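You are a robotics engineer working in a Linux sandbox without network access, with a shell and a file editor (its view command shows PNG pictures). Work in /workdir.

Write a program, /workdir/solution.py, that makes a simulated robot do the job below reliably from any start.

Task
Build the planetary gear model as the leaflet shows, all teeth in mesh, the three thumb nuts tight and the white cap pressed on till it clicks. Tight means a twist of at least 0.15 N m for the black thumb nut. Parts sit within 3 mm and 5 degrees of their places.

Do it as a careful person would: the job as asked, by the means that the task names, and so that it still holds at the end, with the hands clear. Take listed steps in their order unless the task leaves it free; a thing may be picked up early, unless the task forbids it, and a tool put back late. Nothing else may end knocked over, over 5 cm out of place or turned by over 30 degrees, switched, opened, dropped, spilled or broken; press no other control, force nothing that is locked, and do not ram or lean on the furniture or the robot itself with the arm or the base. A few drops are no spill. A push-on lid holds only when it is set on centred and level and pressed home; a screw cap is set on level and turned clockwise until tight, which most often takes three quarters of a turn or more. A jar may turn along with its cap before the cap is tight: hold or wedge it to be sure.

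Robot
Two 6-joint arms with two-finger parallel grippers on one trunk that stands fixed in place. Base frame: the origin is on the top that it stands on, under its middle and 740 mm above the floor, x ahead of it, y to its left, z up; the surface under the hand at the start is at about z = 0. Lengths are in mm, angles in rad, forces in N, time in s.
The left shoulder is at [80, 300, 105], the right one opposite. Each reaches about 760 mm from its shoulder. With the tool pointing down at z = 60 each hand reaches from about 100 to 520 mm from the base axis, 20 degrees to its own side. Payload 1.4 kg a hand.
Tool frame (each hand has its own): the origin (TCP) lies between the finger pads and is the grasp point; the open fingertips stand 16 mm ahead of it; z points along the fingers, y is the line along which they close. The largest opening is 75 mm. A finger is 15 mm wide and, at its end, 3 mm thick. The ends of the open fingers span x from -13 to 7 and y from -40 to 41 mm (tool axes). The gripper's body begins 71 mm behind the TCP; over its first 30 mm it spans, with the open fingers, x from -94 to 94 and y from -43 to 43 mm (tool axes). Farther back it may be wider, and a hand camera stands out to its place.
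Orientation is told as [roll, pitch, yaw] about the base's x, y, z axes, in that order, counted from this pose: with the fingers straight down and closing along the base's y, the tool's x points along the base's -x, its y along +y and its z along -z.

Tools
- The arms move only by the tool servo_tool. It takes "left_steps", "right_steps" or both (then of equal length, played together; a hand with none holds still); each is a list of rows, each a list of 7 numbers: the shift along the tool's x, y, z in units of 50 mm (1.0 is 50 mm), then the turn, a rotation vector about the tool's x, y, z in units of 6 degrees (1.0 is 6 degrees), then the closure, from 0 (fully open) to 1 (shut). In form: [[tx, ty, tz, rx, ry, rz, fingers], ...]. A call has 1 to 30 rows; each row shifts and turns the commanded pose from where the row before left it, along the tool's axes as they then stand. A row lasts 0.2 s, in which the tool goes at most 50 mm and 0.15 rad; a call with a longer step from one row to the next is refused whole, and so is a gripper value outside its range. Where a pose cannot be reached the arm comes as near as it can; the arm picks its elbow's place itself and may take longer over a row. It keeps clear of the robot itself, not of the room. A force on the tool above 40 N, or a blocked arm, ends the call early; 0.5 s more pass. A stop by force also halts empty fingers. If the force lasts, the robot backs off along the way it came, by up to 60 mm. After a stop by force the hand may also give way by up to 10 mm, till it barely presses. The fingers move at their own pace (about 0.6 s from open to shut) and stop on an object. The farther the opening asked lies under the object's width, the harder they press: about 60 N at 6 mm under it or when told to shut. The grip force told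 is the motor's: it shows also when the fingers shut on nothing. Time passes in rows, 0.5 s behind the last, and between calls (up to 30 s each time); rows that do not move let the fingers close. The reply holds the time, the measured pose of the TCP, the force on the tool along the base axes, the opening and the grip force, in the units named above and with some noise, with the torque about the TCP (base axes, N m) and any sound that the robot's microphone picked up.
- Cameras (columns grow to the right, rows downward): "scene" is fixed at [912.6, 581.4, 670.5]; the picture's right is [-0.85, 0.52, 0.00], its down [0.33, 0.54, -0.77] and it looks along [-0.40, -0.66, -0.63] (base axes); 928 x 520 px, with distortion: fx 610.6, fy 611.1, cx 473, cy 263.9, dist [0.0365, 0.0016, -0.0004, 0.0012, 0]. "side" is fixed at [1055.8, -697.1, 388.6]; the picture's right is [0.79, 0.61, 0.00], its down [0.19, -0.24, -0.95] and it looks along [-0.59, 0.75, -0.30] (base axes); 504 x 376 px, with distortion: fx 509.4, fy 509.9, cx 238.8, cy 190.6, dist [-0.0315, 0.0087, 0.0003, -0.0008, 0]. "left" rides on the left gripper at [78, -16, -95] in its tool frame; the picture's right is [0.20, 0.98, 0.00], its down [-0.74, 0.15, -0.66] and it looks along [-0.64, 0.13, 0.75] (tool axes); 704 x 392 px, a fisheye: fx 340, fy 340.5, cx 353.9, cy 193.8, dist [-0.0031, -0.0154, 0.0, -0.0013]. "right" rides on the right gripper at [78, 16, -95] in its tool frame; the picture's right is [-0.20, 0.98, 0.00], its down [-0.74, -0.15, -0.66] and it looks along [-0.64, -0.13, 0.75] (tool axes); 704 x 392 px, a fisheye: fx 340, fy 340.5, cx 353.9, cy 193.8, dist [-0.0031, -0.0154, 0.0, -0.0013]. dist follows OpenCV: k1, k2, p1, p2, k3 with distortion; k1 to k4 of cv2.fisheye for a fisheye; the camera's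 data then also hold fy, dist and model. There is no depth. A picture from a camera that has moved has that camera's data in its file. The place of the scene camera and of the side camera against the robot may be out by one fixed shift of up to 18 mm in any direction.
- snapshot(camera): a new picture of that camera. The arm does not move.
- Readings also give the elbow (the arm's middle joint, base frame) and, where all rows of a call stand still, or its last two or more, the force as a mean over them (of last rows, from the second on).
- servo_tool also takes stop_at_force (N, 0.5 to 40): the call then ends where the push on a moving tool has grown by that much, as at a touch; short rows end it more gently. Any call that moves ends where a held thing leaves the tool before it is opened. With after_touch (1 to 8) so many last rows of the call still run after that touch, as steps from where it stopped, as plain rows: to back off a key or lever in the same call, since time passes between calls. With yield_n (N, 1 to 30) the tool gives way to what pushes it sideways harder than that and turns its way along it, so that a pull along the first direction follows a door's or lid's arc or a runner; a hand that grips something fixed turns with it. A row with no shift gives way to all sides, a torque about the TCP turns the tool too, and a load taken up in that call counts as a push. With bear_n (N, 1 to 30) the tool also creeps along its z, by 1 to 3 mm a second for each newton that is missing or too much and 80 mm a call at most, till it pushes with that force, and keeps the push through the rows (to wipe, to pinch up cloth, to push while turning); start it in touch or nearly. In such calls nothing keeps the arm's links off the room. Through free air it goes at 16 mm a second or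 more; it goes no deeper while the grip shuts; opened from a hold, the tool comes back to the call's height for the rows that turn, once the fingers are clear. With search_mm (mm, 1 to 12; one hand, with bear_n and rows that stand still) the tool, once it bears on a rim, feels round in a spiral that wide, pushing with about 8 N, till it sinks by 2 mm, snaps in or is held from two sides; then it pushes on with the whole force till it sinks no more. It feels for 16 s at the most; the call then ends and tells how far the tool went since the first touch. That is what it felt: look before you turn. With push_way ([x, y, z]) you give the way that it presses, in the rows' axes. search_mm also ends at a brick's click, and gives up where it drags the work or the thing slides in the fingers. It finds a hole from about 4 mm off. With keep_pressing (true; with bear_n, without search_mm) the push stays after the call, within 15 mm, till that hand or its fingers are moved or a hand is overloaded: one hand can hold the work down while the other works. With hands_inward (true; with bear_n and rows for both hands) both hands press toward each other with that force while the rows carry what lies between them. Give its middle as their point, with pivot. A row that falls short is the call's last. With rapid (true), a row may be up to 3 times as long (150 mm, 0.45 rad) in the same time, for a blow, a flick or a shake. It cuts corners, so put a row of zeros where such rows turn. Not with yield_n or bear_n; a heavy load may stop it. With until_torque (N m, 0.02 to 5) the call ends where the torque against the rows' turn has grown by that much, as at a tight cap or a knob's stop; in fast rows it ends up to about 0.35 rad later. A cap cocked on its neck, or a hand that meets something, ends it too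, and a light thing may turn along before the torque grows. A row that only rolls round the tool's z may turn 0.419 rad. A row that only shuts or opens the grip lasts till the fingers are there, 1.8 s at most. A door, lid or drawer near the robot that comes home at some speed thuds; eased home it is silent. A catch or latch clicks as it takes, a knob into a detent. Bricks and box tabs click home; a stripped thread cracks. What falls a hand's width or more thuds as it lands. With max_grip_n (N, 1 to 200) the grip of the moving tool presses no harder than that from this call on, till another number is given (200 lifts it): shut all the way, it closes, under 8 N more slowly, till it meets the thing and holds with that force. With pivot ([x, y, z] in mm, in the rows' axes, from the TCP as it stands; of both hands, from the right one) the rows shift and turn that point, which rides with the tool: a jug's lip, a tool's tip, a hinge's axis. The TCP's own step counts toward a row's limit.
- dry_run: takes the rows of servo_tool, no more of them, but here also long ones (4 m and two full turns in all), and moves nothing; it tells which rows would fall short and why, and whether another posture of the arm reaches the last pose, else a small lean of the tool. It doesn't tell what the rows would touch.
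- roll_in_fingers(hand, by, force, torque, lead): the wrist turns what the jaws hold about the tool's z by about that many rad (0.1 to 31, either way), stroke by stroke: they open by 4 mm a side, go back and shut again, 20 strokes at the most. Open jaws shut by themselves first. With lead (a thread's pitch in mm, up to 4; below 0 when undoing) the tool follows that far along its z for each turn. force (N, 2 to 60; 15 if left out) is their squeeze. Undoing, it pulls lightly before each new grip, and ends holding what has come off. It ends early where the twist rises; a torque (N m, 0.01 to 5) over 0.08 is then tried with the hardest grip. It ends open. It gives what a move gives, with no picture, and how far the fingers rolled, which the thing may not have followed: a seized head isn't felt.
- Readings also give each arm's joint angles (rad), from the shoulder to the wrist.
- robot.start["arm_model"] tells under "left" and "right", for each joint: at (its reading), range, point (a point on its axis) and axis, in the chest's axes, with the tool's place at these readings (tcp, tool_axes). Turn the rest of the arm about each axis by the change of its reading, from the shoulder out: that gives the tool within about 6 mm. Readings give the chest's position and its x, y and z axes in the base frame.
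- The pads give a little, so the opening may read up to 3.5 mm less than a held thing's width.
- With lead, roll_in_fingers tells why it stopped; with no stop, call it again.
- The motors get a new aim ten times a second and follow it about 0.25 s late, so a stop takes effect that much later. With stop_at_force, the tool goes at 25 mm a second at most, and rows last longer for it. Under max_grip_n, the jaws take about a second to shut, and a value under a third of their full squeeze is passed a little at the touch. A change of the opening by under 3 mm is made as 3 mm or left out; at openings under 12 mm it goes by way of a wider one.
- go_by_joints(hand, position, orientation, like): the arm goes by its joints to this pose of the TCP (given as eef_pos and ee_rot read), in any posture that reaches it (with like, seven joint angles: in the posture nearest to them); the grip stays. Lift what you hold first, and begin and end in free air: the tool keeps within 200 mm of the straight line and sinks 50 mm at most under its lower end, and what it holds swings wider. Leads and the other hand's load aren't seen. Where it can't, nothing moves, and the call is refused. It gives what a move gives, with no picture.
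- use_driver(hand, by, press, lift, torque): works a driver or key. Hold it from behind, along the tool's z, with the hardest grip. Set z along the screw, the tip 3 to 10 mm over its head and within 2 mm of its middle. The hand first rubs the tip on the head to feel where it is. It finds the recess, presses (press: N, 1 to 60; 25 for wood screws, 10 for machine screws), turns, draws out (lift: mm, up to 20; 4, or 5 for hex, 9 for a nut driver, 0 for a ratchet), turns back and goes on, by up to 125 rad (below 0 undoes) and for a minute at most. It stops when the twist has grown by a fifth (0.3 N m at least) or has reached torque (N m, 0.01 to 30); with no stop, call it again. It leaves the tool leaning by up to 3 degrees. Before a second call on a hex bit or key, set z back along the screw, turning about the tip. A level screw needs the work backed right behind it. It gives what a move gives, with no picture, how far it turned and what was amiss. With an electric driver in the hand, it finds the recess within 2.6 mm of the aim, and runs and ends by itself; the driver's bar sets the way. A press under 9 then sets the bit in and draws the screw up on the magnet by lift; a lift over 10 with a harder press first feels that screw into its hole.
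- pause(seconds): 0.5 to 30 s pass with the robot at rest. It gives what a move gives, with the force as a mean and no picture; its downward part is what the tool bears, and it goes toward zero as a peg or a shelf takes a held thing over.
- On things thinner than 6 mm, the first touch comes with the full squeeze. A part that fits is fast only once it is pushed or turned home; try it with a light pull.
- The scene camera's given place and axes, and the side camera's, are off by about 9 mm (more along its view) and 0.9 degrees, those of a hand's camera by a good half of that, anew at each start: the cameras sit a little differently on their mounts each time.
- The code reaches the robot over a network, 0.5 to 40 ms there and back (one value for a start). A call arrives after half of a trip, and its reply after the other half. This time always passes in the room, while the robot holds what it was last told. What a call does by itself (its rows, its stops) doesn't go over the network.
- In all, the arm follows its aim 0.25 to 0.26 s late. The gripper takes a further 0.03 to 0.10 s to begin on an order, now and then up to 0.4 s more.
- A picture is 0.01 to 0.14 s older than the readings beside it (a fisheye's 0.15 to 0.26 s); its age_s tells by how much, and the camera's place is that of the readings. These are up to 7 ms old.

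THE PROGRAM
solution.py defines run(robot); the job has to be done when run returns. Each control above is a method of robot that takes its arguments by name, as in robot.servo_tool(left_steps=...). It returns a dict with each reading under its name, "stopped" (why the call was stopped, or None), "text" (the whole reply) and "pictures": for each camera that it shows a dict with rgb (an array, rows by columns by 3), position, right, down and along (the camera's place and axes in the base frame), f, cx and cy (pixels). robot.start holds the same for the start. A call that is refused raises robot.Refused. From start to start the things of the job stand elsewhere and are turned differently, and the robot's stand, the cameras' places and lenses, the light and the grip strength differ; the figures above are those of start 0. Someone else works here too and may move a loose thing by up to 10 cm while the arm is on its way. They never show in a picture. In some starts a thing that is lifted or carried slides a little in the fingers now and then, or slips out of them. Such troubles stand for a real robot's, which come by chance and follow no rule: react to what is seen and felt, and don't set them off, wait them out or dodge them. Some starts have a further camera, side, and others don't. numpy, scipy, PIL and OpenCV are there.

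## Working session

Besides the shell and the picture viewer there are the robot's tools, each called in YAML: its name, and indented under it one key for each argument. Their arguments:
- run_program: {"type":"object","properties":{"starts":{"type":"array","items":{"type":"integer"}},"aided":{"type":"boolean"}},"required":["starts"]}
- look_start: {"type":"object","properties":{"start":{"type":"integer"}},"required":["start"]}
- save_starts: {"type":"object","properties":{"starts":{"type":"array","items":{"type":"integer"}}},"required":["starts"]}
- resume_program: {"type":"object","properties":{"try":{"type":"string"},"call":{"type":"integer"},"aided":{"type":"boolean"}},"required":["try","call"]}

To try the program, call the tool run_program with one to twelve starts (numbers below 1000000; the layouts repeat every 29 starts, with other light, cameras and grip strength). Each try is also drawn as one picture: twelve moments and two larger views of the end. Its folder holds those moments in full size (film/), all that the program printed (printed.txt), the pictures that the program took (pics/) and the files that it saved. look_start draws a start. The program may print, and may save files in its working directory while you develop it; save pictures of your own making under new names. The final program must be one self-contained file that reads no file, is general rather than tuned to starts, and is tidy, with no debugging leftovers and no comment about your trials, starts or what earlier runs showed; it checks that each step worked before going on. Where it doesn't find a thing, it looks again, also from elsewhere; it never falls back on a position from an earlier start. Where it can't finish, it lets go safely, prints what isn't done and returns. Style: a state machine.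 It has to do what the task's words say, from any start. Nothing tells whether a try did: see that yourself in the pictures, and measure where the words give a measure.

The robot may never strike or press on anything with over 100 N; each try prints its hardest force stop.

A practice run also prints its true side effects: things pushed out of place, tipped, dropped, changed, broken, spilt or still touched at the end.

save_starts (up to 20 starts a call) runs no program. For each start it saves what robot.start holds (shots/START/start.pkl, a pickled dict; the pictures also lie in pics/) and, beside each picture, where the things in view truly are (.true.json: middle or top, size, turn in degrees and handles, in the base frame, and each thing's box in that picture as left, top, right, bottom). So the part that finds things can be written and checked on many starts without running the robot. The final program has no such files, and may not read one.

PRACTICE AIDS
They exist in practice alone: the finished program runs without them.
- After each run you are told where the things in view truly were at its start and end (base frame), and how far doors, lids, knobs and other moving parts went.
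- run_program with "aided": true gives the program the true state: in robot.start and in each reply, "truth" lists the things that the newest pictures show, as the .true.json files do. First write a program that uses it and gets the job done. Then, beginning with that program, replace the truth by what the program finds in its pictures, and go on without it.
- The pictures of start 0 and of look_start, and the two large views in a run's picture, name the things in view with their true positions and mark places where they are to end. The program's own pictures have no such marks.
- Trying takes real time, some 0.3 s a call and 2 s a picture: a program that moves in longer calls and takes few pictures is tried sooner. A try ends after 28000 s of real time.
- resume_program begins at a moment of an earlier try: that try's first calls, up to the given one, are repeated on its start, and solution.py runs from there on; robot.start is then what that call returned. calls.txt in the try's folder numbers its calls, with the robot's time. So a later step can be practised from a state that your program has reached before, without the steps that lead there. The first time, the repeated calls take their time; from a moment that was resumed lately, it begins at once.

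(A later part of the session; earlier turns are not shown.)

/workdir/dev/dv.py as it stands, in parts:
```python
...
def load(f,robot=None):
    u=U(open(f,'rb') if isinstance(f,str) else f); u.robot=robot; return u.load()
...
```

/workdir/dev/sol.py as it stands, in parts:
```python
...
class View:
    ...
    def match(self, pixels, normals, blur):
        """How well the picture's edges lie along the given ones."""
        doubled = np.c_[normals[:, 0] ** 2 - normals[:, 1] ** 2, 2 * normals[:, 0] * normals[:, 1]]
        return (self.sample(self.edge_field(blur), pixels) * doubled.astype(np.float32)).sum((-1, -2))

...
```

```bash
cd /workdir; cat src/a_geometry.py src/e_parts.py; cat dev/dv.py
```

```text
from itertools import product

import cv2
import numpy as np
from numpy.linalg import inv, norm
from scipy.spatial.transform import Rotation

DEG = np.pi / 180
UP = np.array([0.0, 0.0, 1.0])


class Trouble(Exception):
    """A step did not come off; the text says what was seen or felt."""


# ---------------------------------------------------------------- rigid motions

def turned(vector):
    """The rotation matrix of a rotation vector."""
    return cv2.Rodrigues(np.array(vector, float))[0]


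def turn_of(matrix):
    """The rotation vector of a rotation matrix."""
    return Rotation.from_matrix(matrix).as_rotvec()


def frame(place=(0, 0, 0), axes=None):
    pose = np.eye(4)
    pose[:3, 3] = place
    if axes is not None:
        pose[:3, :3] = axes
    return pose


def upright(place, yaw=0.0):
    return frame(place, turned(yaw * UP))


def carry(pose, points):
    return np.asarray(points, float) @ pose[:3, :3].T + pose[:3, 3]


def nudged(pose, step):
    """The pose after a shift and a turn (six numbers) in its own axes."""
    return pose @ frame(step[:3], turned(step[3:]))


def step_between(first, second):
    relative = inv(first) @ second
    return np.r_[relative[:3, 3], turn_of(relative[:3, :3])]


def raised(pose, height):
    return frame(height * UP) @ pose


def swung(pose, point, vector):
    """The pose turned about a fixed point."""
    return frame(point, turned(vector)) @ frame(-np.asarray(point)) @ pose


def yaw_of(pose):
    return np.arctan2(pose[1, 0] - pose[0, 1], pose[0, 0] + pose[1, 1])


def lean_of(pose):
    return np.arccos(np.clip(pose[2, 2], -1, 1))


def wrap(angle, period=2 * np.pi):
    return (angle + period / 2) % period - period / 2


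def polar(radius, angle, z=0.0):
    return np.array([radius * np.cos(angle), radius * np.sin(angle), z])


def hand_axes(heading, lean):
    """Fingers pointing down, leaning towards the heading and closing across it."""
    return turned(heading * UP) @ turned([0, -lean, 0]) @ np.diag([-1.0, 1.0, -1.0])


def spread(across, up, tip, yaw):
    """The covariance of an upright thing's pose."""
    return np.diag(np.square([across, across, up, tip, tip, yaw]))


# ---------------------------------------------------------------- the kit

BOARD = 9.0               # the kit board's thickness; it lies on the top that the robot stands on


class Part:
    """One kind of part.

    The fingers close on it at hold (in its own frame, their tips' lowest point), where it is width
    wide; radius bounds it, and it lies rest above the board.
    """

    def __init__(self, name, shape, blob, radius, width, hold, squeeze=50, rest=0.0):
        self.name, self.shape, self.blob, self.radius = name, shape, blob, radius
        self.width, self.hold, self.squeeze, self.rest = width, np.array(hold, float), squeeze, rest


CARRIER_BLOB = Blob(135, [ring_edge(12, 6)] + repeated([line_edge((-16, 0, 6), (-40, 0, 6), 4)], 3),
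                    repeated([ring_edge(36, 3, arc=(-25 * DEG, 25 * DEG))], 3), 0.12, 3)
RING_BLOB = Blob(354, [ring_edge(73, 15)], [ring_edge(40, 8), ring_edge(102, 8)], 0.2)
A_BEARING = Part("bearing", BEARING, Blob(4, [ring_edge(10, 8)], [ring_edge(21, 6)], 0.06), 14, 28, (0, 0, -0.5))
THE_SUN = Part("sun gear", SUN, Blob(46, [ring_edge(16, 15)], [ring_edge(42, 8)], 0.2), 25.5, 50.5, (0, 0, 3))
A_PLANET = Part("planet gear", PLANET, Blob(199, [ring_edge(16, 15)], [ring_edge(38, 8)], 0.1), 25.5, 50.5, (0, 0, 3))
THE_RING = Part("ring gear", RING, RING_BLOB, 78, 13, (0, 71.5, 3))
THE_CARRIER = Part("carrier", CARRIER, CARRIER_BLOB, 54, 14, (-27, 0, -0.2), rest=8)
A_NUT = Part("thumb nut", NUT, Blob("black", [ring_edge(7, 10)], [ring_edge(25, 7)], 0.25), 12, 24, (0, 0, 4))
THE_WHEEL = Part("hand wheel", WHEEL, Blob(24, [ring_edge(22, 9)], [ring_edge(42, 6)], 0.2), 27, 54, (0, 0, 4.5))
THE_CAP = Part("white cap", CAP, Blob("white", [ring_edge(6, 9)], [ring_edge(22, 7)], 0.4), 10, 20, (0, 0, 3), 35)
PARTS = [A_BEARING, THE_SUN, A_PLANET, THE_RING, THE_CARRIER, A_NUT, THE_WHEEL, THE_CAP]

THREAD, PITCH = 6.0, 0.9  # a nut set on its stud has this far to go, and goes this far for each turn of the hand
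TIGHT = 0.3               # N m; twice what is asked


class Gate:
    """A height on a part's way down where it meets a pin's tip, a shoulder or teeth.

    It has to be within play of its line there, and is through once it is bite deeper.
    """

    def __init__(self, height, play, bite=2.0):
        self.height, self.play, self.bite = height, play, bite


class Job:
    """One part to be fitted on the plate, at the slot (x, y), till its underside is at the height seat.

    After its gates it is pushed with the forces pushes in turn. Its turn has to be right within twist.
    The hand's heading at the slot is free, or one of headings (in the plate's frame).
    """

    def __init__(self, part, slot, gates, seat, pushes, twist=5 * DEG, headings=None):
        self.part, self.slot, self.gates, self.seat = part, np.array(slot), gates, seat
        self.pushes, self.twist, self.headings = pushes, twist, headings
        self.failures = self.searches = self.looks = 0

    def at(self, height, yaw=0.0):
        return upright((*self.slot, height), yaw)


def leaflet_steps():
    """The leaflet's steps; the jobs within one step may be done in any order."""
    centre, firm, light = (0, 0), (22, 26, 32, 38), (6, 12)
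    gear_top, neck_top, hex_top, shaft_top = GEAR_SEAT + np.array([17, 38, 52, 60])
    stud, bearing = Gate(STUD_TOP, 1.5), Gate(SEAT + 8, 0.5, 0.7)
    return [
        [Job(A_BEARING, centre, [Gate(CENTRE_TOP, 0.4, 0.7)], SEAT, firm)]
        + [Job(A_BEARING, at, [stud, Gate(SHOULDER, 0.4, 0.7)], SEAT, firm) for at in STUDS],
        [Job(THE_SUN, centre, [Gate(CENTRE_TOP, 1.0), bearing], GEAR_SEAT, light + firm)],
        [Job(A_PLANET, at, [stud, Gate(gear_top, 0.7), bearing], GEAR_SEAT, light + firm, 1.5 * DEG,
             np.arctan2(at[1], at[0]) + np.r_[-30:31:6, 150:211:6] * DEG) for at in (STUDS[1], STUDS[2], STUDS[0])],
        [Job(THE_RING, centre, [Gate(gear_top, 0.5, 4)], 0, light + (18,), 0.5 * DEG, np.arange(30, 360, 120) * DEG)],
        [Job(THE_CARRIER, centre, [Gate(shaft_top, 1.0), Gate(STUD_TOP, 0.4, 3)], SHOULDER, light, 0.5 * DEG,
             np.arange(0, 360, 120) * DEG)],
        [Job(A_NUT, at, [Gate(STUD_TOP, 0.5, 2.5)], SHOULDER + 6, light) for at in (STUDS[0], STUDS[2], STUDS[1])],
        [Job(THE_WHEEL, centre, [Gate(shaft_top, 1.0), Gate(hex_top, 0.5)], neck_top, light + firm, 1.5 * DEG)],
        [Job(THE_CAP, centre, [Gate(shaft_top, 0.4)], hex_top + 0.7, (12,) + firm)],
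    ]


import sys,os,pickle,time,glob,io; sys.path.insert(0,'/workdir/dev')
import sol
from sol import *
np.set_printoptions(precision=2,suppress=True,linewidth=200)
NAMES={id(v):k for k,v in vars(sol).items() if isinstance(v,(Shape,Part,Blob))}
def pp(T): return '%s r%s'%(T[:3,3],turn_of(T[:3,:3])/DEG)
def sd(c): return np.sqrt(np.diag(c))/np.array([1,1,1,DEG,DEG,DEG])
def errs(a): return '%s %s | %s %s'%(a.errors[:3],a.errors[3:9]/DEG,a.errors[9:12],a.errors[12:]/DEG)
class P(pickle.Pickler):
    def persistent_id(s,o):
        if isinstance(o,Log): return 'robot'
        return NAMES.get(id(o))
class U(pickle.Unpickler):
    robot=None
    def persistent_load(s,k): return s.robot if k=='robot' else getattr(sol,k)
def dump(o,f): P(f).dump(o); f.flush()
def load(f,robot=None):
    u=U(open(f,'rb') if isinstance(f,str) else f); u.robot=robot; return u.load()
def loadall(name):
    out=[]
    with open(name,'rb') as f:
        while True:
            try: out.append(load(f))
            except (EOFError,pickle.UnpicklingError): return out
class Log:
    """wraps the robot, keeps every reply (without pixels)"""
    def __init__(s,robot,n=0,budget=1e9):
        s.r=robot; s.start=robot.start; s.Refused=robot.Refused; s.f=open('log.pkl','wb'); s.n=n; s.t0=time.time(); s.budget=budget; s.time=0; s.truth=None
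    def __getattr__(s,name):
        if name.startswith('__'): raise AttributeError(name)
        def f(**kw):
            if time.time()-s.t0>s.budget: raise SystemError('dev budget')
            t=time.time(); o=getattr(s.r,name)(**kw); s.n+=1; s.time=o.get('time_s',s.time); s.truth=o.get('truth',s.truth)
            e={k:v for k,v in o.items() if k!='pictures'}; e['real']=time.time()-t
            dump((s.n,name,kw,e),s.f)
            for l in o.get('text','').split('\n'):
                if name!='snapshot' and l.strip() and not l.startswith(('left_','right_','time_s','chest','left joints','right joints','stops so','truth')): print('  [%d] %s'%(s.n,l[:220]))
            for p in o.get('pictures',{}).values(): p['call']=s.n
            return o
        return f
FITS=[None]
def hook():
    FITS[0]=open('fits.pkl','wb'); os.makedirs('im',exist_ok=True)
    init,track,blank=View.__init__,View.track,View.blank_fingers
    def i2(s,pic,*a):
        init(s,pic,*a); s.call=pic.get('call',0); s.meta={k:v for k,v in pic.items() if k!='rgb'}; s.fingers=None
        cv2.imwrite('im/%04d.png'%s.call,np.asarray(pic['rgb'])[...,::-1])
    def b2(s,tool,opening): blank(s,tool,opening); s.fingers=(inv(s.pose)@tool,opening)
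    def t2(s,shape,pose,cover,others=(),*a,**k):
        f=track(s,shape,pose,cover,others,*a,**k)
        dump(dict(call=s.call,meta=s.meta,cam=s.pose,fingers=s.fingers,shape=shape,start=pose,cover=cover,others=list(others),args=(a,k),fit=f),FITS[0])
        d=step_between(pose,f.pose); print('    #%d %s %.2f/%d %s d%s %s'%(s.call,NAMES.get(id(shape),'STACK'),f.support,f.count,f.pose[:3,3],d[:3],d[3:]/DEG)); return f
    View.__init__,View.track,View.blank_fingers=i2,t2,b2
    settle=Arm.settle
    def s2(a,goal,*x,**k):
        n=a.robot.n; ok=settle(a,goal,*x,**k); m=a.miss_below(goal,k.get('point',np.zeros(3)))[0]; print('    settle',ok,a.robot.n-n,m[:3],m[3:]/DEG,'q2 %.2f'%a.joints[2]); return ok
    Arm.settle=s2
    sight=Builder.sight
    def g2(b,*x,**k):
        v=sight(b,*x,**k); T=inv(b.base)@b.arm.tool@b.held; print('   => %d off'%b.robot.n,b.offset(),'tip',T[:2,2]/DEG,'yaw %.1f'%(wrap(yaw_of(T)-b.yaw)/DEG),'F',b.arm.force,'w',b.arm.opening,truth(b)); return v
    Builder.sight=g2
    twist=Arm.twist
    def w2(a,*x):
        h=heading_of(a.tool); ok=twist(a,*x); print('    twist',ok,'%.1f'%(wrap(h-heading_of(a.tool))/DEG),'M',a.moment,'F',a.force,a.opening,a.squeeze); return ok
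    Arm.twist=w2
    swing=Arm.swing
    def sw2(a,poses,opening):
        swing(a,poses,opening); m=a.miss(poses[-1],a.joints)[0]
        if opening<30: print('    #  swing',m[:3],'M %.2f'%a.moment[2],a.force,a.opening,a.squeeze)
    Arm.swing=sw2
    let=Builder.look_at_plate
    def l2(b,pose):
        v=let(b,pose)
        if b.held is None: print('   => %d released'%b.robot.n,truth(b))
        return v
    Builder.look_at_plate=l2
def truth(b):
    tr=b.robot.truth
    if not tr or b.job is None: return ''
    base=[t for t in tr if 'base' in t['name']]; key={'hand wheel':'wheel','white cap':'cap','carrier':'carrier'}.get(b.job.part.name,b.job.part.name)
    c=[t for t in tr if key in t['name']]
    if not c or not base: return ''
    B=np.array(base[0]['centre']); s=B[:2]+b.job.slot; t=min(c,key=lambda t:norm(t['centre'][:2]-s))
    return 'TRUE %s z %.1f yaw %s tilt %s base %s'%(t['centre'][:2]-s,t['foot_top_z'][0]-base[0]['foot_top_z'][0]-PLATE_TOP,t['yaw'],t['tilt'],B)
def viewof(run,r):
    pic=dict(r['meta']); pic['rgb']=cv2.imread('%s/im/%04d.png'%(run,r['call']))[...,::-1]; v=View(pic,r['cam'])
    if r['fingers'] is not None: v.blank_fingers(r['cam']@r['fingers'][0],r['fingers'][1])
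    return v
def drive(robot,setup=None,ckpt=None,budget=1e9,state=None,stop=None):
    r=Log(robot,budget=budget); hook(); os.makedirs('ck',exist_ok=True)
    if ckpt: r.n,name,b=load(ckpt,r); st=getattr(b,state or name)
    else: b=Builder(r); st=b.survey
    if setup: setup(b)
    try:
        while st:
            with open('ck/%04d_%s.pkl'%(r.n,st.__name__),'wb') as f: dump((r.n,st.__name__,b),f)
            print('## %d %s %s t=%.0f real=%.0f'%(r.n,st.__name__,'%s %s'%(b.job.part.name,b.job.slot) if b.job else '',r.time,time.time()-r.t0),flush=True)
            if stop and stop(b,st.__name__): break
            st=b.advance(st) if hasattr(b,'advance') else st()
    except Exception as e:
        import traceback; print(traceback.format_exc()[-500:])
    print('END call',r.n,'t=%.0f real=%.0f'%(r.time,time.time()-r.t0)); print(' '*1500)
    return b
def startno(): return int(os.getcwd().split('start')[-1])
```

```bash
cd /workdir; cat src/b_shapes.py src/c_vision.py
```

```text
# ---------------------------------------------------------------- what things look like

def ring_edge(radius, z, at=(0, 0), arc=(0, 2 * np.pi)):
    """Points on a level circle, each with its tangent."""
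    count = int(np.clip(radius * (arc[1] - arc[0]) / 1.6, 12, 150))
    a = arc[0] + (np.arange(count) + 0.5) * (arc[1] - arc[0]) / count
    return np.c_[at[0] + radius * np.cos(a), at[1] + radius * np.sin(a), np.full(count, z),
                 -np.sin(a), np.cos(a), np.zeros(count)]


def line_edge(start, end, pitch=1.6):
    """Points on a straight edge, each with its tangent."""
    start, way = np.array(start, float), np.subtract(end, start)
    count = max(2, round(norm(way) / pitch))
    share = (np.arange(count)[:, None] + 0.5) / count
    return np.c_[start + way * share, np.tile(way / norm(way), (count, 1))]


def repeated(edges, fold):
    """The edges, set all round the axis so many times."""
    edges = np.vstack(edges)
    turns = [turned(2 * np.pi * k / fold * UP).T for k in range(fold)]
    return [np.c_[edges[:, :3] @ axes, edges[:, 3:] @ axes] for axes in turns]


class Shape:
    """A thing's edges and bulk in its own frame, whose z is its axis.

    edges: what can be seen without knowing how the thing is turned; marks: what shows its turn,
    fold times round; walls: upright cylinders (x, y, radius, z0, z1), seen by their outlines;
    tubes: solids (x, y, outer radius, inner radius, z0, z1) that hide what lies behind them;
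    skirts: edges of side faces, running anticlockwise, that show only where the face does.
    """

    def __init__(self, edges=(), walls=(), tubes=(), marks=(), fold=1, skirts=()):
        self.edges, self.walls, self.marks, self.fold = list(edges), walls, list(marks), fold
        self.tubes, self.skirts = np.array(tubes, float).reshape(-1, 6), list(skirts)

    def outline(self, eye, marks=True):
        edges = self.edges + (self.marks if marks else [])
        for skirt in self.skirts:
            sight = eye - skirt[:, :3]
            edges = edges + [skirt[np.cross(sight, skirt[:, 3:])[:, 2] > 0.2 * norm(sight, axis=1)]]
        for x, y, radius, low, high in self.walls:
            towards = np.arctan2(eye[1] - y, eye[0] - x)
            aside = np.arccos(min(1, radius / np.hypot(eye[0] - x, eye[1] - y)))
            for angle in (towards - aside, towards + aside):
                foot = polar(radius, angle) + (x, y, 0)
                edges = edges + [line_edge(foot + low * UP, foot + high * UP)]
        return np.vstack(edges)

    def hides(self, points, eye):
        """Which of the points lie behind this thing for the eye."""
        x, y, outer, inner, low, high = self.tubes.T
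        way = eye - points
        dx, dy = points[:, :1] - x, points[:, 1:2] - y
        a = way[:, :1] ** 2 + way[:, 1:2] ** 2 + 1e-9
        b, c = dx * way[:, :1] + dy * way[:, 1:2], dx * dx + dy * dy

        def within(radius):
            root = np.sqrt(np.maximum(b * b - a * (c - radius ** 2), 0))
            return (-b - root) / a, (-b + root) / a

        levels = np.sort([(z - points[:, 2:]) / (way[:, 2:] + 1e-9) for z in (low + 0.1, high - 0.1)], 0)
        enter, leave = within(outer - 0.1)
        enter = np.maximum(np.maximum(enter, levels[0]), 0)
        leave = np.minimum(np.minimum(leave, levels[1]), 1)
        bore_in, bore_out = within(inner + 0.1)
        return ((enter < leave) & ~((inner > 0) & (bore_in <= enter) & (leave <= bore_out))).any(1)


class Stack:
    """Several things, given as (shape, pose) pairs, seen as one. Gears may turn, so their teeth are left out."""

    marks = ()

    def __init__(self, members):
        self.members = members

    def outline(self, eye, marks=True):
        edges = []
        for shape, pose in self.members:
            own = shape.outline(carry(inv(pose), eye), marks and shape is CARRIER)
            own = own[::3] if shape is RING else own
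            edges.append(np.c_[carry(pose, own[:, :3]), own[:, 3:] @ pose[:3, :3].T])
        return np.vstack(edges)

    def hides(self, points, eye):
        backs = [(shape, inv(pose)) for shape, pose in self.members]
        return np.any([shape.hides(carry(back, points), carry(back, eye)) for shape, back in backs], 0)


STUDS = [polar(45, k * 120 * DEG + np.pi)[:2] for k in range(3)]
PLATE_TOP = 9.4           # above the kit board
SEAT, GEAR_SEAT, CENTRE_TOP, SHOULDER, STUD_TOP = 1.7, 2.1, 16.5, 20.7, 39.6     # above the plate


def plate_shape():
    edges = repeated([line_edge((85, -74, 0), (85, 74, 0), 3)], 4)
    edges += [ring_edge(8, 0.7, at) for at in STUDS + [(0, 0)]]
    walls = [(0, 0, 5.85, 3, CENTRE_TOP - 2)]
    tubes = [(0, 0, 6, 0, 0, CENTRE_TOP)]
    for x, y in STUDS:
        walls += [(x, y, 5.85, 3, SHOULDER - 2), (x, y, 2.5, SHOULDER + 2, STUD_TOP - 3)]
        tubes += [(x, y, 5.85, 0, 0, SHOULDER), (x, y, 2.5, 0, 0, STUD_TOP)]
    return Shape(edges, walls, tubes)


def gear_marks():
    return repeated([line_edge((20, 0.8 * s, 17), (24.5, 0.8 * s, 17), 2) for s in (1, -1)]
                    + [line_edge((25.35, s, 4), (25.35, s, 13), 3) for s in (1, -1)], 15)


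def carrier_rim(z):
    return [ring_edge(9.5, z, (-45, 0), (65 * DEG, 295 * DEG)), ring_edge(16, z, arc=(-28 * DEG, 28 * DEG)),
            line_edge((-17, 7.1, z), (-37, 7.1, z)), line_edge((-37, -7.1, z), (-17, -7.1, z))]


PLATE = plate_shape()
BEARING = Shape([ring_edge(radius, 8) for radius in (14.05, 11.6, 8.6, 6)], [(0, 0, 14, 1, 7)],
                [(0, 0, 13.8, 6, 0, 8)], skirts=[ring_edge(13.9, 0)])
PLANET = Shape([ring_edge(18.85, 17), ring_edge(6.15, 17)], (), [(0, 0, 25.2, 6.15, 0, 16.7)], gear_marks(), 15)
SUN = Shape([ring_edge(18.85, 17), ring_edge(3, 60)], [(0, 0, 8.4, 19, 36), (0, 0, 4, 53.5, 58.5)],
            [(0, 0, 25.2, 0, 0, 16.7), (0, 0, 8.2, 0, 17, 38), (0, 0, 6.5, 0, 38, 52), (0, 0, 3.7, 0, 52, 59.5)],
            gear_marks(), 15, [ring_edge(8.4, 17), ring_edge(8.4, 38)])
SHANK = Shape(SUN.edges, SUN.walls, SUN.tubes,
              repeated([line_edge(polar(7.5, 30 * DEG, 39), polar(7.5, 30 * DEG, 50), 1)], 6), 6, SUN.skirts)
RING = Shape([ring_edge(78, 19), ring_edge(71.3, 19)], (), [(0, 0, 77.5, 65, 0, 19)],
             repeated([line_edge((66, 0.8 * s, 19), (70.5, 0.8 * s, 19), 2) for s in (1, -1)], 45), 45, [ring_edge(78, 0)])
CARRIER = Shape([ring_edge(9, 6)], (),
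                [(0, 0, 14, 9, 0, 6)] + [(*(k * at), 6.5, 0, 0, 6) for at in STUDS for k in (0.4, 0.6, 0.8, 1)],
                repeated([ring_edge(3.05, 6, (-45, 0))] + carrier_rim(6), 3), 3, repeated(carrier_rim(0.1), 3))
NUT = Shape([ring_edge(11.2, 14), ring_edge(3.05, 14)], [(0, 0, 12.05, 5, 12)], [(0, 0, 11.5, 0, 4, 13.8)],
            skirts=[ring_edge(11.8, 3.9)])
WHEEL = Shape([ring_edge(26.1, 12), ring_edge(20.9, 12), ring_edge(12.15, 14)], [(0, 0, 27.3, 2, 9)],
              [(0, 0, 26, 21, 0, 11.7), (0, 0, 11.5, 0, 0, 14)],
              repeated([line_edge((6.7, -3.2, 14), (6.7, 3.2, 14))], 6), 6, [ring_edge(27, 0)])
CAP = Shape([ring_edge(7.2, 14), ring_edge(10, 11.5)], [(0, 0, 10, 1, 10.5)],
            [(0, 0, 9.8, 0, 0, 11.5), (0, 0, 7.2, 0, 0, 14)], skirts=[ring_edge(10, 0)])

# The leaflet's frame lies on the table under the middle of its lower edge; it leans back along -x.
LEAFLET_HALF, LEAFLET_FOOT, LEAFLET_TOP = 210, np.array([0.0, 0.0, 5.0]), np.array([-148.5, 0.0, 267.0])
LEAFLET_CORNERS = np.array([end + (0, side * LEAFLET_HALF, 0) for end, side in
                            ((LEAFLET_FOOT, -1), (LEAFLET_FOOT, 1), (LEAFLET_TOP, 1), (LEAFLET_TOP, -1))])
LEAFLET = Shape([line_edge(LEAFLET_CORNERS[k - 1], LEAFLET_CORNERS[k], 5) for k in range(4)])

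# A finger's outline as its own hand's camera sees it; y counts from the pad outwards.
FINGER = np.array([(-64.08, 2.33, -50), (-6.31, -1.13, 14.22), (5.5, -0.5, 16), (6.08, 1.91, 15.8),
                   (6.28, 6.66, -11.5), (6.44, 22.65, -50)])


def finger_points(points, side, opening):
    return (points + (0, opening / 2, 0)) * (1, side, 1)


def open_fingers_shape():
    edges = []
    for side in (1, -1):
        corners = finger_points(FINGER, side, 75)
        for k, (start, end) in enumerate([(0.4, 0.95), (0.15, 0.85), (0.25, 0.75), (0.05, 0.9), (0.1, 0.7)]):
            way = corners[k + 1] - corners[k]
            edges.append(line_edge(corners[k] + start * way, corners[k] + end * way, 0.4 if k == 2 else 2))
    return Shape(edges)


OPEN_FINGERS = open_fingers_shape()


class Blob:
    """How a thing stands out in a picture: its colour, and points on it and beside it.

    colour is a hue in degrees, "white" or "black"; the thing looks the same fold times round.
    """

    def __init__(self, colour, inside, outside, contrast, fold=0):
        self.colour, self.contrast = colour, contrast
        self.inside, self.outside = (np.vstack(edges)[:, :3] for edges in (inside, outside))
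        self.inside, self.outside = (points[::1 + len(points) // 36] for points in (self.inside, self.outside))
        self.yaws = np.arange(0, 360 / fold, 10) * DEG if fold else [0.0]


def square_edge(half):
    return repeated([line_edge((half, -half, 0), (half, half, 0), 20)], 4)


def leaflet_edge(grown):
    corners = LEAFLET_CORNERS.mean(0) + grown * (LEAFLET_CORNERS - LEAFLET_CORNERS.mean(0))
    return [line_edge(corners[k - 1], corners[k], 45) for k in range(4)]


PLATE_BLOB = Blob("white", square_edge(74), square_edge(106), 0.25, 4)
LEAFLET_BLOB = Blob("white", leaflet_edge(0.95), leaflet_edge(1.1), 0.05)
LEAFLET_BLOB.yaws = np.arange(-24, 25, 6) * DEG
# ---------------------------------------------------------------- pictures

class Fit:
    """A thing as found in a picture: pose, its covariance, and the share of its edges that were seen."""

    def __init__(self, pose, cover, support, count):
        self.pose, self.cover, self.support, self.count = pose, cover, support, count


class View:
    """A picture together with its lens, the camera's pose and the gains that take out its colour cast."""

    def __init__(self, picture, pose=None, balance=1.0):
        self.rgb, self.balance = np.asarray(picture["rgb"], np.float32), balance
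        self.focal = np.array([picture["f"], picture.get("fy", picture["f"])])
        self.centre = np.array([picture["cx"], picture["cy"]])
        self.dist = list(picture.get("dist", [0] * 5))
        self.fisheye = picture.get("model") == "fisheye"
        axes = np.array([picture["right"], picture["down"], picture["along"]], float).T
        self.pose = frame(picture["position"], Rotation.from_matrix(axes).as_matrix()) if pose is None else pose
        self.clear = np.zeros(self.rgb.shape[:2], np.uint8)
        self.clear[3:-3, 3:-3] = 1
        if self.fisheye:
            rows, columns = np.indices(self.clear.shape)
            self.clear[np.hypot(columns - self.centre[0], rows - self.centre[1]) > 342] = 0
        self._fields = {}

    def pixels(self, points):
        """Where points, given in the camera's frame, show."""
        k = self.dist
        if self.fisheye:
            aside = np.hypot(points[..., 0], points[..., 1]) + 1e-9
            angle = np.arctan2(aside, points[..., 2])
            bent = angle * np.polyval([k[3], k[2], k[1], k[0], 1], angle ** 2)
            return points[..., :2] * (bent / aside)[..., None] * self.focal + self.centre
        x, y = points[..., 0] / points[..., 2], points[..., 1] / points[..., 2]
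        r2 = x * x + y * y
        gain = np.polyval([k[4], k[1], k[0], 1], r2)
        bent = [x * gain + 2 * k[2] * x * y + k[3] * (r2 + 2 * x * x),
                y * gain + 2 * k[3] * x * y + k[2] * (r2 + 2 * y * y)]
        return np.stack(bent, -1) * self.focal + self.centre

    def project(self, points):
        return self.pixels(carry(inv(self.pose), points))

    def sample(self, image, pixels, how=cv2.INTER_LINEAR):
        """The image's values at an array of pixels."""
        flat = np.asarray(pixels, np.float32).reshape(-1, 2)
        block = np.resize(flat, (len(flat) // 256 + 1, 256, 2))
        values = cv2.remap(image, block, None, how, borderMode=cv2.BORDER_REPLICATE)
        values = values.reshape(-1, *image.shape[2:])[:len(flat)]
        return values.reshape(pixels.shape[:-1] + image.shape[2:])

    def in_sight(self, points, others=()):
        """Which points are in the picture and not behind the fingers or the given (shape, pose) pairs."""
        seen = self.sample(self.clear, self.project(points), cv2.INTER_NEAREST) > 0
        for shape, pose in others:
            back = inv(pose)
            seen &= ~shape.hides(carry(back, points), carry(back, self.pose[:3, 3]))
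        return seen

    def blank_fingers(self, tool, opening):
        base = np.array([(-70, 0, -62), (-70, 24, -62), (7, 0, -62), (7, 28, -62)])
        mask = np.zeros_like(self.clear)
        for side in (1, -1):
            for part in (FINGER[:5], np.vstack([FINGER[[0, 1, 4, 5]], base])):
                corners = finger_points(part, side, opening)
                rims = np.linspace(corners[:, None], corners[None], 5).reshape(-1, 3)
                hull = cv2.convexHull(self.project(carry(tool, rims)).round().astype(np.int32))
                cv2.fillConvexPoly(mask, hull, 1)
        self.clear[cv2.dilate(mask, np.ones((5, 5), np.uint8)) > 0] = 0

    def balance_on(self, plate):
        """The gains that make the white plate white."""
        points = carry(plate, PLATE_BLOB.inside)
        white = np.median(self.sample(self.rgb, self.project(points[self.in_sight(points)])), 0)
        return white.mean() / white

    def tint(self, colour):
        """For each pixel, how much it is of the colour."""
        smooth = cv2.GaussianBlur(self.rgb * self.balance, (0, 0), 0.6)
        if colour == "white":
            return np.log(smooth.min(2) + 8)
        if colour == "black":
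            return -np.log(smooth.max(2) + 8)
        hue, saturation, value = cv2.split(cv2.cvtColor(smooth, cv2.COLOR_RGB2HSV))
        return saturation * value / (value + 30) * np.exp(-(wrap(hue - colour, 360) / 18) ** 2)

    def scan(self, blob, middle, reach, pitch, apart):
        """Level poses within reach (along x and y) of the middle where the blob shows, the clearest first."""
        tint = self.tint(blob.colour)
        shifts = np.mgrid[-reach[0]:reach[0] + 1:pitch, -reach[1]:reach[1] + 1:pitch, 0:1].reshape(3, -1).T
        places = (middle + shifts)[self.in_sight(middle + shifts + blob.inside.mean(0))]
        if not len(places):
            return []
        scores = []
        for yaw in blob.yaws:
            inside, outside = (self.sample(tint, self.project(places[:, None] + points @ turned(yaw * UP).T))
                               for points in (blob.inside, blob.outside))
            scores.append((np.quantile(inside, 0.3, 1) + inside.mean(1)
                           - np.quantile(outside, 0.7, 1) - outside.mean(1)) / 2)
        yaws, scores, found = np.argmax(scores, 0), np.max(scores, 0), []
        while scores.max() > blob.contrast and len(found) < 8:
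            best = scores.argmax()
            found.append(upright(places[best], blob.yaws[yaws[best]]))
            scores[norm(places - places[best], axis=1) < apart] = -1
        return found

    def edge_field(self, blur):
        """The strength and direction of the picture's edges, as doubled angles."""
        if 0 not in self._fields:
            smooth = cv2.GaussianBlur(self.rgb, (0, 0), 0.8)
            gx, gy = cv2.Sobel(smooth, -1, 1, 0) / 8, cv2.Sobel(smooth, -1, 0, 1) / 8
            field = np.dstack([(gx * gx - gy * gy).sum(2), 2 * (gx * gy).sum(2)])
            size = norm(field, axis=2, keepdims=True) + 1e-6
            self._fields[0] = field / size * np.minimum(np.sqrt(size) / 12, 1) * self.clear[..., None]
        if blur not in self._fields:
            self._fields[blur] = cv2.GaussianBlur(self._fields[0], (0, 0), blur)
        return self._fields[blur]

    def edges_of(self, shape, pose, others=(), marks=True):
        """The shape's edge points that this picture should show."""
        edges = shape.outline(carry(inv(pose), self.pose[:3, 3]), marks)
        return edges[self.in_sight(carry(pose, edges[:, :3]), [(shape, pose), *others])]

    def drawn(self, edges, pose):
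        """Pixels and normals of edge points."""
        pixels = self.project(carry(pose, edges[:, :3]))
        along = self.project(carry(pose, edges[:, :3] + 0.1 * edges[:, 3:])) - pixels
        return pixels, along[:, ::-1] * (1, -1) / (norm(along, axis=1, keepdims=True) + 1e-9)

    def slopes(self, edges, pose):
        """How the pixels move with each of the six numbers of a small step of the pose."""
        pixels = self.project(carry(pose, edges[:, :3]))
        sizes = [0.01] * 3 + [1e-4] * 3
        return np.array([(self.project(carry(nudged(pose, step), edges[:, :3])) - pixels) / size
                         for size, step in zip(sizes, np.diag(sizes))])

    def match(self, pixels, normals, blur):
        """How well the picture's edges lie along the given ones."""
        doubled = np.c_[normals[:, 0] ** 2 - normals[:, 1] ** 2, 2 * normals[:, 0] * normals[:, 1]]
        return (self.sample(self.edge_field(blur), pixels) * doubled.astype(np.float32)).sum((-1, -2))

    def nearest_edges(self, pixels, normals, reach):
        """Distance along each normal to the likeliest edge, and that edge's strength."""
        steps = np.arange(-reach - 1, reach + 1.01, 0.5)
        across = pixels[:, None] + steps[:, None] * normals[:, None]
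        along = (normals[:, ::-1] * (-1, 1))[:, None]
        profile = sum(self.sample(self.rgb, across + k * along) for k in (-0.8, 0, 0.8)) / 3
        rise = norm(profile[:, 2:] - profile[:, :-2], axis=2)
        before, here, after = rise[:, :-2], rise[:, 1:-1], rise[:, 2:]
        score = np.sqrt(here) * (here > before) * (here >= after) * np.exp(-0.5 * (steps[2:-2] / reach) ** 2)
        best = np.arange(len(pixels)), score.argmax(1)
        bend = np.minimum(before[best] - 2 * here[best] + after[best], -1e-6)
        offset = np.clip(0.25 * (before[best] - after[best]) / bend, -0.5, 0.5)
        return steps[2:-2][best[1]] + offset, here[best] * (score[best] > 0)

    def search(self, edges, pose, cover, seed):
        """The pose within the covariance whose edges match the picture best, by narrowing random draws."""
        rng = np.random.default_rng(seed)
        edges = rng.permutation(edges)[:250]
        start, prior, least = pose, inv(cover), cover * 1e-4
        for _ in range(9):
            pixels, normals = self.drawn(edges, pose)
            steps = rng.multivariate_normal(np.zeros(6), cover * 1.7, 1500)
            moves = np.tensordot(steps, self.slopes(edges, pose), 1)
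            blur = float(np.clip(round(np.abs(moves).mean() / 2.5), 1, 5))
            total = steps + step_between(start, pose)
            score = self.match(pixels + moves, normals, blur) / len(edges)
            best = steps[np.argsort(0.002 * ((total @ prior) * total).sum(1) - score)[:40]]
            pose, cover = nudged(pose, best.mean(0)), np.cov(best.T) * 0.8 + least
        return pose

    def refine(self, shape, pose, start, cover, others, marks):
        """Pulls the edges on to the picture's, held back by what was known (start and its covariance)."""
        prior = inv(cover)
        for reach in (3, 2, 2):
            edges = self.edges_of(shape, pose, others, marks)
            if len(edges) < 12:
                return Fit(start, cover, 0, 0)
            pixels, normals = self.drawn(edges, pose)
            gaps, strength = self.nearest_edges(pixels, normals, reach)
            rows = (self.slopes(edges, pose) * normals).sum(2).T
            step, gone = np.zeros(6), step_between(start, pose)
            for _ in range(5):
                weights = np.clip(strength / 12 - 0.25, 0, 1) / (1 + ((gaps - rows @ step) / 0.5) ** 2) / 0.7 ** 2
                known = rows.T @ (rows * weights[:, None]) + prior
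                step = np.linalg.solve(known, rows.T @ (weights * gaps) - prior @ gone)
            pose = nudged(pose, step)
        support = np.mean((strength > 5) & (np.abs(gaps - rows @ step) < 0.9))
        return Fit(pose, inv(known), support, len(edges))

    def best_turn(self, shape, pose, others):
        """The pose turned about its axis till the shape's marks match."""
        def score(turn):
            edges = self.edges_of(shape, turn, others)
            return self.match(*self.drawn(edges, turn), 1.0) / len(edges) if len(edges) else -1

        period = 2 * np.pi / shape.fold
        angles = np.linspace(-period / 2, period / 2, max(16, round(period / (1.5 * DEG))), endpoint=False)
        return max((pose @ upright((0, 0, 0), angle) for angle in angles), key=score)

    def track(self, shape, pose, cover, others=(), turn_known=True, tries=2):
        """Finds a thing near the pose where it is expected."""
        edges = self.edges_of(shape, pose, others, turn_known)
        if len(edges) < 12:
            return Fit(pose, cover, 0, 0)
        guesses = [pose] + [self.search(edges, pose, cover, seed) for seed in range(tries)]
        fit = max((self.refine(shape, guess, pose, cover, others, turn_known) for guess in guesses),
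                  key=lambda found: found.support * np.sqrt(found.count))
        if turn_known or not shape.marks:
            return fit
        turn = inv(fit.pose) @ self.best_turn(shape, fit.pose, others)
        back = np.kron(np.eye(2), turn[:3, :3])
        cover = back.T @ cover @ back + spread(0, 0, 0, 2 * DEG)
        return self.refine(shape, fit.pose @ turn, pose @ turn, cover, others, True)
```

```bash
cd /workdir; ls; ls runs 2>/dev/null | tail -5; cat dev/lg.sh; cat dev/jobs.py; cat solution.py | head -50
```

```text
dev
pics
runs
shots
solution.py
src
start0
022_start20
022_start21
022_start22
022_start23
023_start1
#!/bin/bash
# lg.sh RUN fromcall tocall [all]
grep -v '^ *$' /workdir/runs/$1/printed.txt | awk -v a=$2 -v b=$3 '/^## /{n=$2} n>=a&&n<=b' | if [ -z "$4" ]; then grep -v '^    #'; else cat; fi | sed 's/ base \[460. -20.  34.\]//; s/  */ /g' | cut -c1-170
"""jobs.py RUNPREFIX part : per job: calls, heading, lean, number of passes"""
from dv import *
import re
for run in sorted(glob.glob('/workdir/runs/'+sys.argv[1]+'*')):
    out=[];cur=None
    for f in sorted(glob.glob(run+'/ck/*')):
        nm=os.path.basename(f)[5:-4]
        if nm not in('pass_gate','push_home','let_go','recover'): continue
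        n,name,B=load(f)
        if sys.argv[2] not in B.job.part.name: continue
        T=inv(B.base)@B.arm.tool; h=heading_of(T)/DEG; key=tuple(B.job.slot.round())
        if key!=cur: cur=key; out.append('\n  %s @%d:'%(np.array(key),n)); last=None
        if last is None or abs(h-last)>10: out.append('[h%.0f l%.0f]'%(h,np.arccos(-T[2,2])/DEG)); last=h
        out.append({'pass_gate':'g%.0f'%B.offset()[2] if B.held is not None else 'g','push_home':'P%.0f'%B.offset()[2] if B.held is not None else 'P','let_go':'OK','recover':'REC'}[nm])
    print(run[-7:],' '.join(out))
import sys; sys.path.insert(0,'/workdir/dev')
from dv import *
np.set_printoptions(precision=1,suppress=True,linewidth=200)
def bias(arm,tag):
    """mean of (my aim - joints) over symmetric excursions, mrad"""
    mid=arm.joints.copy(); e=[]
    for s in (1,-1):
        arm.play([mid+s*0.12*np.array([1,-1,-1,1,1,1])]*2+list(np.linspace(mid+s*0.12*np.array([1,-1,-1,1,1,1]),mid,6))+[mid]); e.append(arm.aim-arm.joints+SAG)
    print(tag,arm.side,'bias',np.mean(e,0)*1e3,'band',(e[0]-e[1])*500)
def short(o): return ' | '.join(l for l in o['text'].split('\n') if not l.startswith(('right_','chest','left_elbow','left_gr')))[:700]
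def gbj(robot,arm,T):
    rot=Rotation.from_matrix(T[:3,:3]@np.diag([-1.,1,-1])).as_euler('xyz')
    o=robot.go_by_joints(hand=arm.side,position=T[:3,3].tolist(),orientation=rot.tolist()); arm.read(o); return o
def run(robot):
    L,R=Arm(robot,'left'),Arm(robot,'right')
    L.move(hand_pose((420,330,200),10,20)); R.move(hand_pose((420,-330,200),-10,20))
    bias(L,'start'); bias(R,'start')
    for rows in ([[0,0,0,0,0,0,0]],[[0,0,-1,0,0,0,0]],[[0,0,20,0,0,0,0]]):
        try:
            o=robot.dry_run(left_steps=rows); print('DRY',{k:v for k,v in o.items() if k!='text'}.keys(),o['text'][:500])
        except robot.Refused as x: print('refused',x)
    print('cmd',L.command[:3,3],'meas',L.chain(L.joints)[0][:3,3])
    T=L.command.copy(); q=L.joints.copy(); t=robot.pause(seconds=.5)['time_s']
    try:
        o=gbj(robot,L,T); print('GBJ',short(o),'dt',o['time_s']-t,'moved',(L.joints-q)*1e3,'aim-joints',(L.aim-L.joints)*1e3)
    except robot.Refused as x: print('refused',x)
    bias(L,'after gbj, my command kept'); bias(R,'after gbj')
    T=raised(L.command,30); o=gbj(robot,L,T); L.command=T; L.aim=L.joints_for(T); print('GBJ2',short(o),'aim-joints',(L.aim-L.joints)*1e3)
    bias(L,'after gbj2, command=given')
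    for k in range(3):
        q=L.joints.copy(); print('before stop: aim-joints L',(L.aim-L.joints)*1e3,'R',(R.aim-R.joints)*1e3)
        o=robot.servo_tool(left_steps=[[0,0,-0.01,0,0,0,0]]*20,stop_at_force=0.5); L.read(o); R.read(o); print('STOP',short(o),'moved',(L.joints-q)*1e3)
        if o['stopped']:
            for a in (L,R): a.aim=a.joints; a.command=a.chain(a.joints)[0]
        else: L.command=nudged(L.command,np.array([0,0,-10,0,0,0.])); L.aim=L.joints_for(L.command)
        bias(L,'after stop'); bias(R,'after stop')
```

```bash
cd /workdir; cat > dev/hts.py <<'E'
"""hts.py PREFIX : measured vs true height in push_home, stack supports"""
import sys,re,glob,collections
import numpy as np
H=collections.defaultdict(list); S=collections.defaultdict(list)
for f in sorted(glob.glob('/workdir/runs/%s*/printed.txt'%sys.argv[1])):
    st=part=None
    for l in open(f):
        m=re.match(r'## (\d+) (\w+) ?([a-z ]*?) ?(\[|t=)',l)
        if m: st,part=m.group(2),m.group(3)
        m=re.match(r'\s+=> \d+ off \[\s*(\S+)\s+(\S+)\s+(\S+?)\s*\].*TRUE \[\s*(\S+)\s+(\S+?)\s*\] z (\S+)',l)
        if m and st=='push_home': H[part].append((float(m.group(3)),float(m.group(6))))
        m=re.match(r'\s+#\d+ STACK (\S+)/(\d+)',l)
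        if m: S[part].append((float(m.group(1)),int(m.group(2))))
for p,v in H.items():
    v=np.array(v); lo=np.median(v[:,1]) ; lo=np.quantile(v[:,1],.2); k=v[:,1]<lo+.35
    print('%-12s n=%d true seat %.1f measured at seat:'%(p,len(v),lo),np.quantile(v[k,0],[0,.1,.5,.9,1]).round(1),' others',v[~k].round(1).tolist()[:14])
for p,v in S.items():
    v=np.array(v); print('%-12s'%p,len(v),'support q',np.quantile(v[:,0],[0,.02,.1,.5,.9]).round(2),'count',np.quantile(v[:,1],[0,.1,.5,1]))
E
python3 dev/hts.py 022 | cut -c1-330
cat > /tmp/r.py <<'E'
from dv import *
import json
for f in sorted(glob.glob('/workdir/shots/*/pics/*scene*.true.json'))[:40]:
    t=json.load(open(f)); t=t if isinstance(t,list) else t.get('things',t)
    d={}
    for x in t:
        k=x['name'].split()[0] if not 'gear' in x['name'] else x['name'].split()[0]
        for key in('bearing','sun','planet','ring','carrier','nut','wheel','cap'):
            if key in x['name']: d.setdefault(key,[]).append('%d,%d'%tuple(x['centre'][:2]))
    print(f.split('/')[3],' '.join('%s:%s'%(k,'/'.join(v)) for k,v in d.items() if k in('planet','sun','ring','carrier')))
E
cd dev; cp /tmp/r.py r_.py; python3 r_.py | cut -c1-170 | head -30
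```

```text
bearing      n=32 true seat 1.6 measured at seat: [1.6 1.8 2.  2.5 2.7]  others []
sun gear     n=16 true seat 2.6 measured at seat: [2.9 2.9 3.  3.2 3.3]  others [[4.6, 4.6]]
planet gear  n=65 true seat 2.6 measured at seat: [1.5 2.7 3.1 3.6 4.5]  others [[5.5, 4.6], [4.9, 4.6], [5.7, 5.6], [4.7, 3.6], [3.9, 3.6], [7.1, 6.6], [7.0, 6.6], [5.9, 4.6], [5.3, 3.6], [5.6, 4.6], [5.4, 4.6], [4.4, 3.6], [6.5, 6.6], [4.2, 3.6]]
ring gear    n=9 true seat 0.6 measured at seat: [-0.1 -0.   0.3  0.9  1. ]  others []
carrier      n=6 true seat 20.6 measured at seat: [20.1 20.3 21.  21.4 21.6]  others []
thumb nut    n=21 true seat 32.6 measured at seat: [26.5 27.2 32.6 33.1 33.5]  others [[34.9, 34.6], [34.7, 34.6], [36.4, 36.6], [36.0, 35.6], [33.2, 33.6]]
hand wheel   n=5 true seat 40.4 measured at seat: [40.9 40.9 41.1 41.1 41.2]  others [[44.8, 44.6]]
white cap    n=4 true seat 55.2 measured at seat: [55.4 55.4 55.4 55.4 55.4]  others [[56.6, 56.6], [56.1, 55.6], [56.0, 55.6]]
             48 support q [0.81 0.86 0.89 0.94 0.97] count [258.  280.1 317.5 377. ]
bearing      271 support q [0.76 0.8  0.83 0.86 0.9 ] count [ 90. 255. 420. 685.]
sun gear     58 support q [0.77 0.77 0.79 0.82 0.88] count [472.  502.9 534.  703. ]
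planet gear  427 support q [0.54 0.61 0.68 0.77 0.83] count [262.  339.6 376.  681. ]
ring gear    104 support q [0.61 0.64 0.69 0.74 0.8 ] count [353.  433.  448.5 471. ]
carrier      489 support q [0.32 0.67 0.7  0.77 0.83] count [363.  486.8 520.  572. ]
thumb nut    124 support q [0.51 0.57 0.61 0.7  0.75] count [152.  479.2 624.5 834. ]
hand wheel   38 support q [0.53 0.53 0.55 0.64 0.73] count [472. 542. 592. 692.]
white cap    22 support q [0.54 0.54 0.55 0.66 0.76] count [688.  714.3 775.5 823. ]
0 ring:555,125/555,-240/555,-300/555,-360/415,-312 sun:375,135 planet:370,-170/455,-170/540,-170/394,275 carrier:394,275
1 ring:555,125/555,-240/555,-300/555,-360/415,-312 sun:375,135 planet:370,-170/455,-170/540,-170/394,275 carrier:394,275
10 ring:555,125/555,-240/555,-300/555,-360/415,-312 sun:375,135 planet:370,-170/455,-170/540,-170/394,275 carrier:394,275
11 ring:555,125/555,-240/555,-300/555,-360/415,-312 sun:375,135 planet:370,-170/455,-170/540,-170/394,275 carrier:394,275
12 ring:555,125/555,-240/555,-300/555,-360/415,-312 sun:375,135 planet:370,-170/455,-170/540,-170/394,275 carrier:394,275
13 ring:555,125/555,-240/555,-300/555,-360/415,-312 sun:375,135 planet:370,-170/455,-170/540,-170/394,275 carrier:394,275
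14 ring:555,125/555,-240/555,-300/555,-360/415,-312 sun:375,135 planet:370,-170/455,-170/540,-170/394,275 carrier:394,275
15 ring:555,125/555,-240/555,-300/555,-360/415,-312 sun:375,135 planet:370,-170/455,-170/540,-170/394,275 carrier:394,275
16 ring:555,125/555,-240/555,-300/555,-360/415,-312 sun:375,135 planet:370,-170/455,-170/540,-170/394,275 carrier:394,275
17 ring:555,125/555,-240/555,-300/555,-360/415,-312 sun:375,135 planet:370,-170/455,-170/540,-170/394,275 carrier:394,275
18 ring:555,125/555,-240/555,-300/555,-360/415,-312 sun:375,135 planet:370,-170/455,-170/540,-170/394,275 carrier:394,275
19 ring:555,125/555,-240/555,-300/555,-360/415,-312 sun:375,135 planet:370,-170/455,-170/540,-170/394,275 carrier:394,275
2 ring:555,125/555,-240/555,-300/555,-360/415,-312 sun:375,135 planet:370,-170/455,-170/540,-170/394,275 carrier:394,275
20 ring:555,125/555,-240/555,-300/555,-360/415,-312 sun:375,135 planet:370,-170/455,-170/540,-170/394,275 carrier:394,275
21 ring:555,125/555,-240/555,-300/555,-360/415,-312 sun:375,135 planet:370,-170/455,-170/540,-170/394,275 carrier:394,275
22 ring:555,125/555,-240/555,-300/555,-360/415,-312 sun:375,135 planet:370,-170/455,-170/540,-170/394,275 carrier:394,275
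23 ring:555,125/555,-240/555,-300/555,-360/415,-312 sun:375,135 planet:370,-170/455,-170/540,-170/394,275 carrier:394,275
24 ring:555,125/555,-240/555,-300/555,-360/415,-312 sun:375,135 planet:370,-170/455,-170/540,-170/394,275 carrier:394,275
25 ring:555,125/555,-240/555,-300/555,-360/415,-312 sun:375,135 planet:370,-170/455,-170/540,-170/394,275 carrier:394,275
26 ring:555,125/555,-240/555,-300/555,-360/415,-312 sun:375,135 planet:370,-170/455,-170/540,-170/394,275 carrier:394,275
27 ring:555,125/555,-240/555,-300/555,-360/415,-312 sun:375,135 planet:370,-170/455,-170/540,-170/394,275 carrier:394,275
28 ring:555,125/555,-240/555,-300/555,-360/415,-312 sun:375,135 planet:370,-170/455,-170/540,-170/394,275 carrier:394,275
3 ring:555,125/555,-240/555,-300/555,-360/415,-312 sun:375,135 planet:370,-170/455,-170/540,-170/394,275 carrier:394,275
4 ring:555,125/555,-240/555,-300/555,-360/415,-312 sun:375,135 planet:370,-170/455,-170/540,-170/394,275 carrier:394,275
5 ring:555,125/555,-240/555,-300/555,-360/415,-312 sun:375,135 planet:370,-170/455,-170/540,-170/394,275 carrier:394,275
6 ring:555,125/555,-240/555,-300/555,-360/415,-312 sun:375,135 planet:370,-170/455,-170/540,-170/394,275 carrier:394,275
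7 ring:555,125/555,-240/555,-300/555,-360/415,-312 sun:375,135 planet:370,-170/455,-170/540,-170/394,275 carrier:394,275
8 ring:555,125/555,-240/555,-300/555,-360/415,-312 sun:375,135 planet:370,-170/455,-170/540,-170/394,275 carrier:394,275
9 ring:555,125/555,-240/555,-300/555,-360/415,-312 sun:375,135 planet:370,-170/455,-170/540,-170/394,275 carrier:394,275
```

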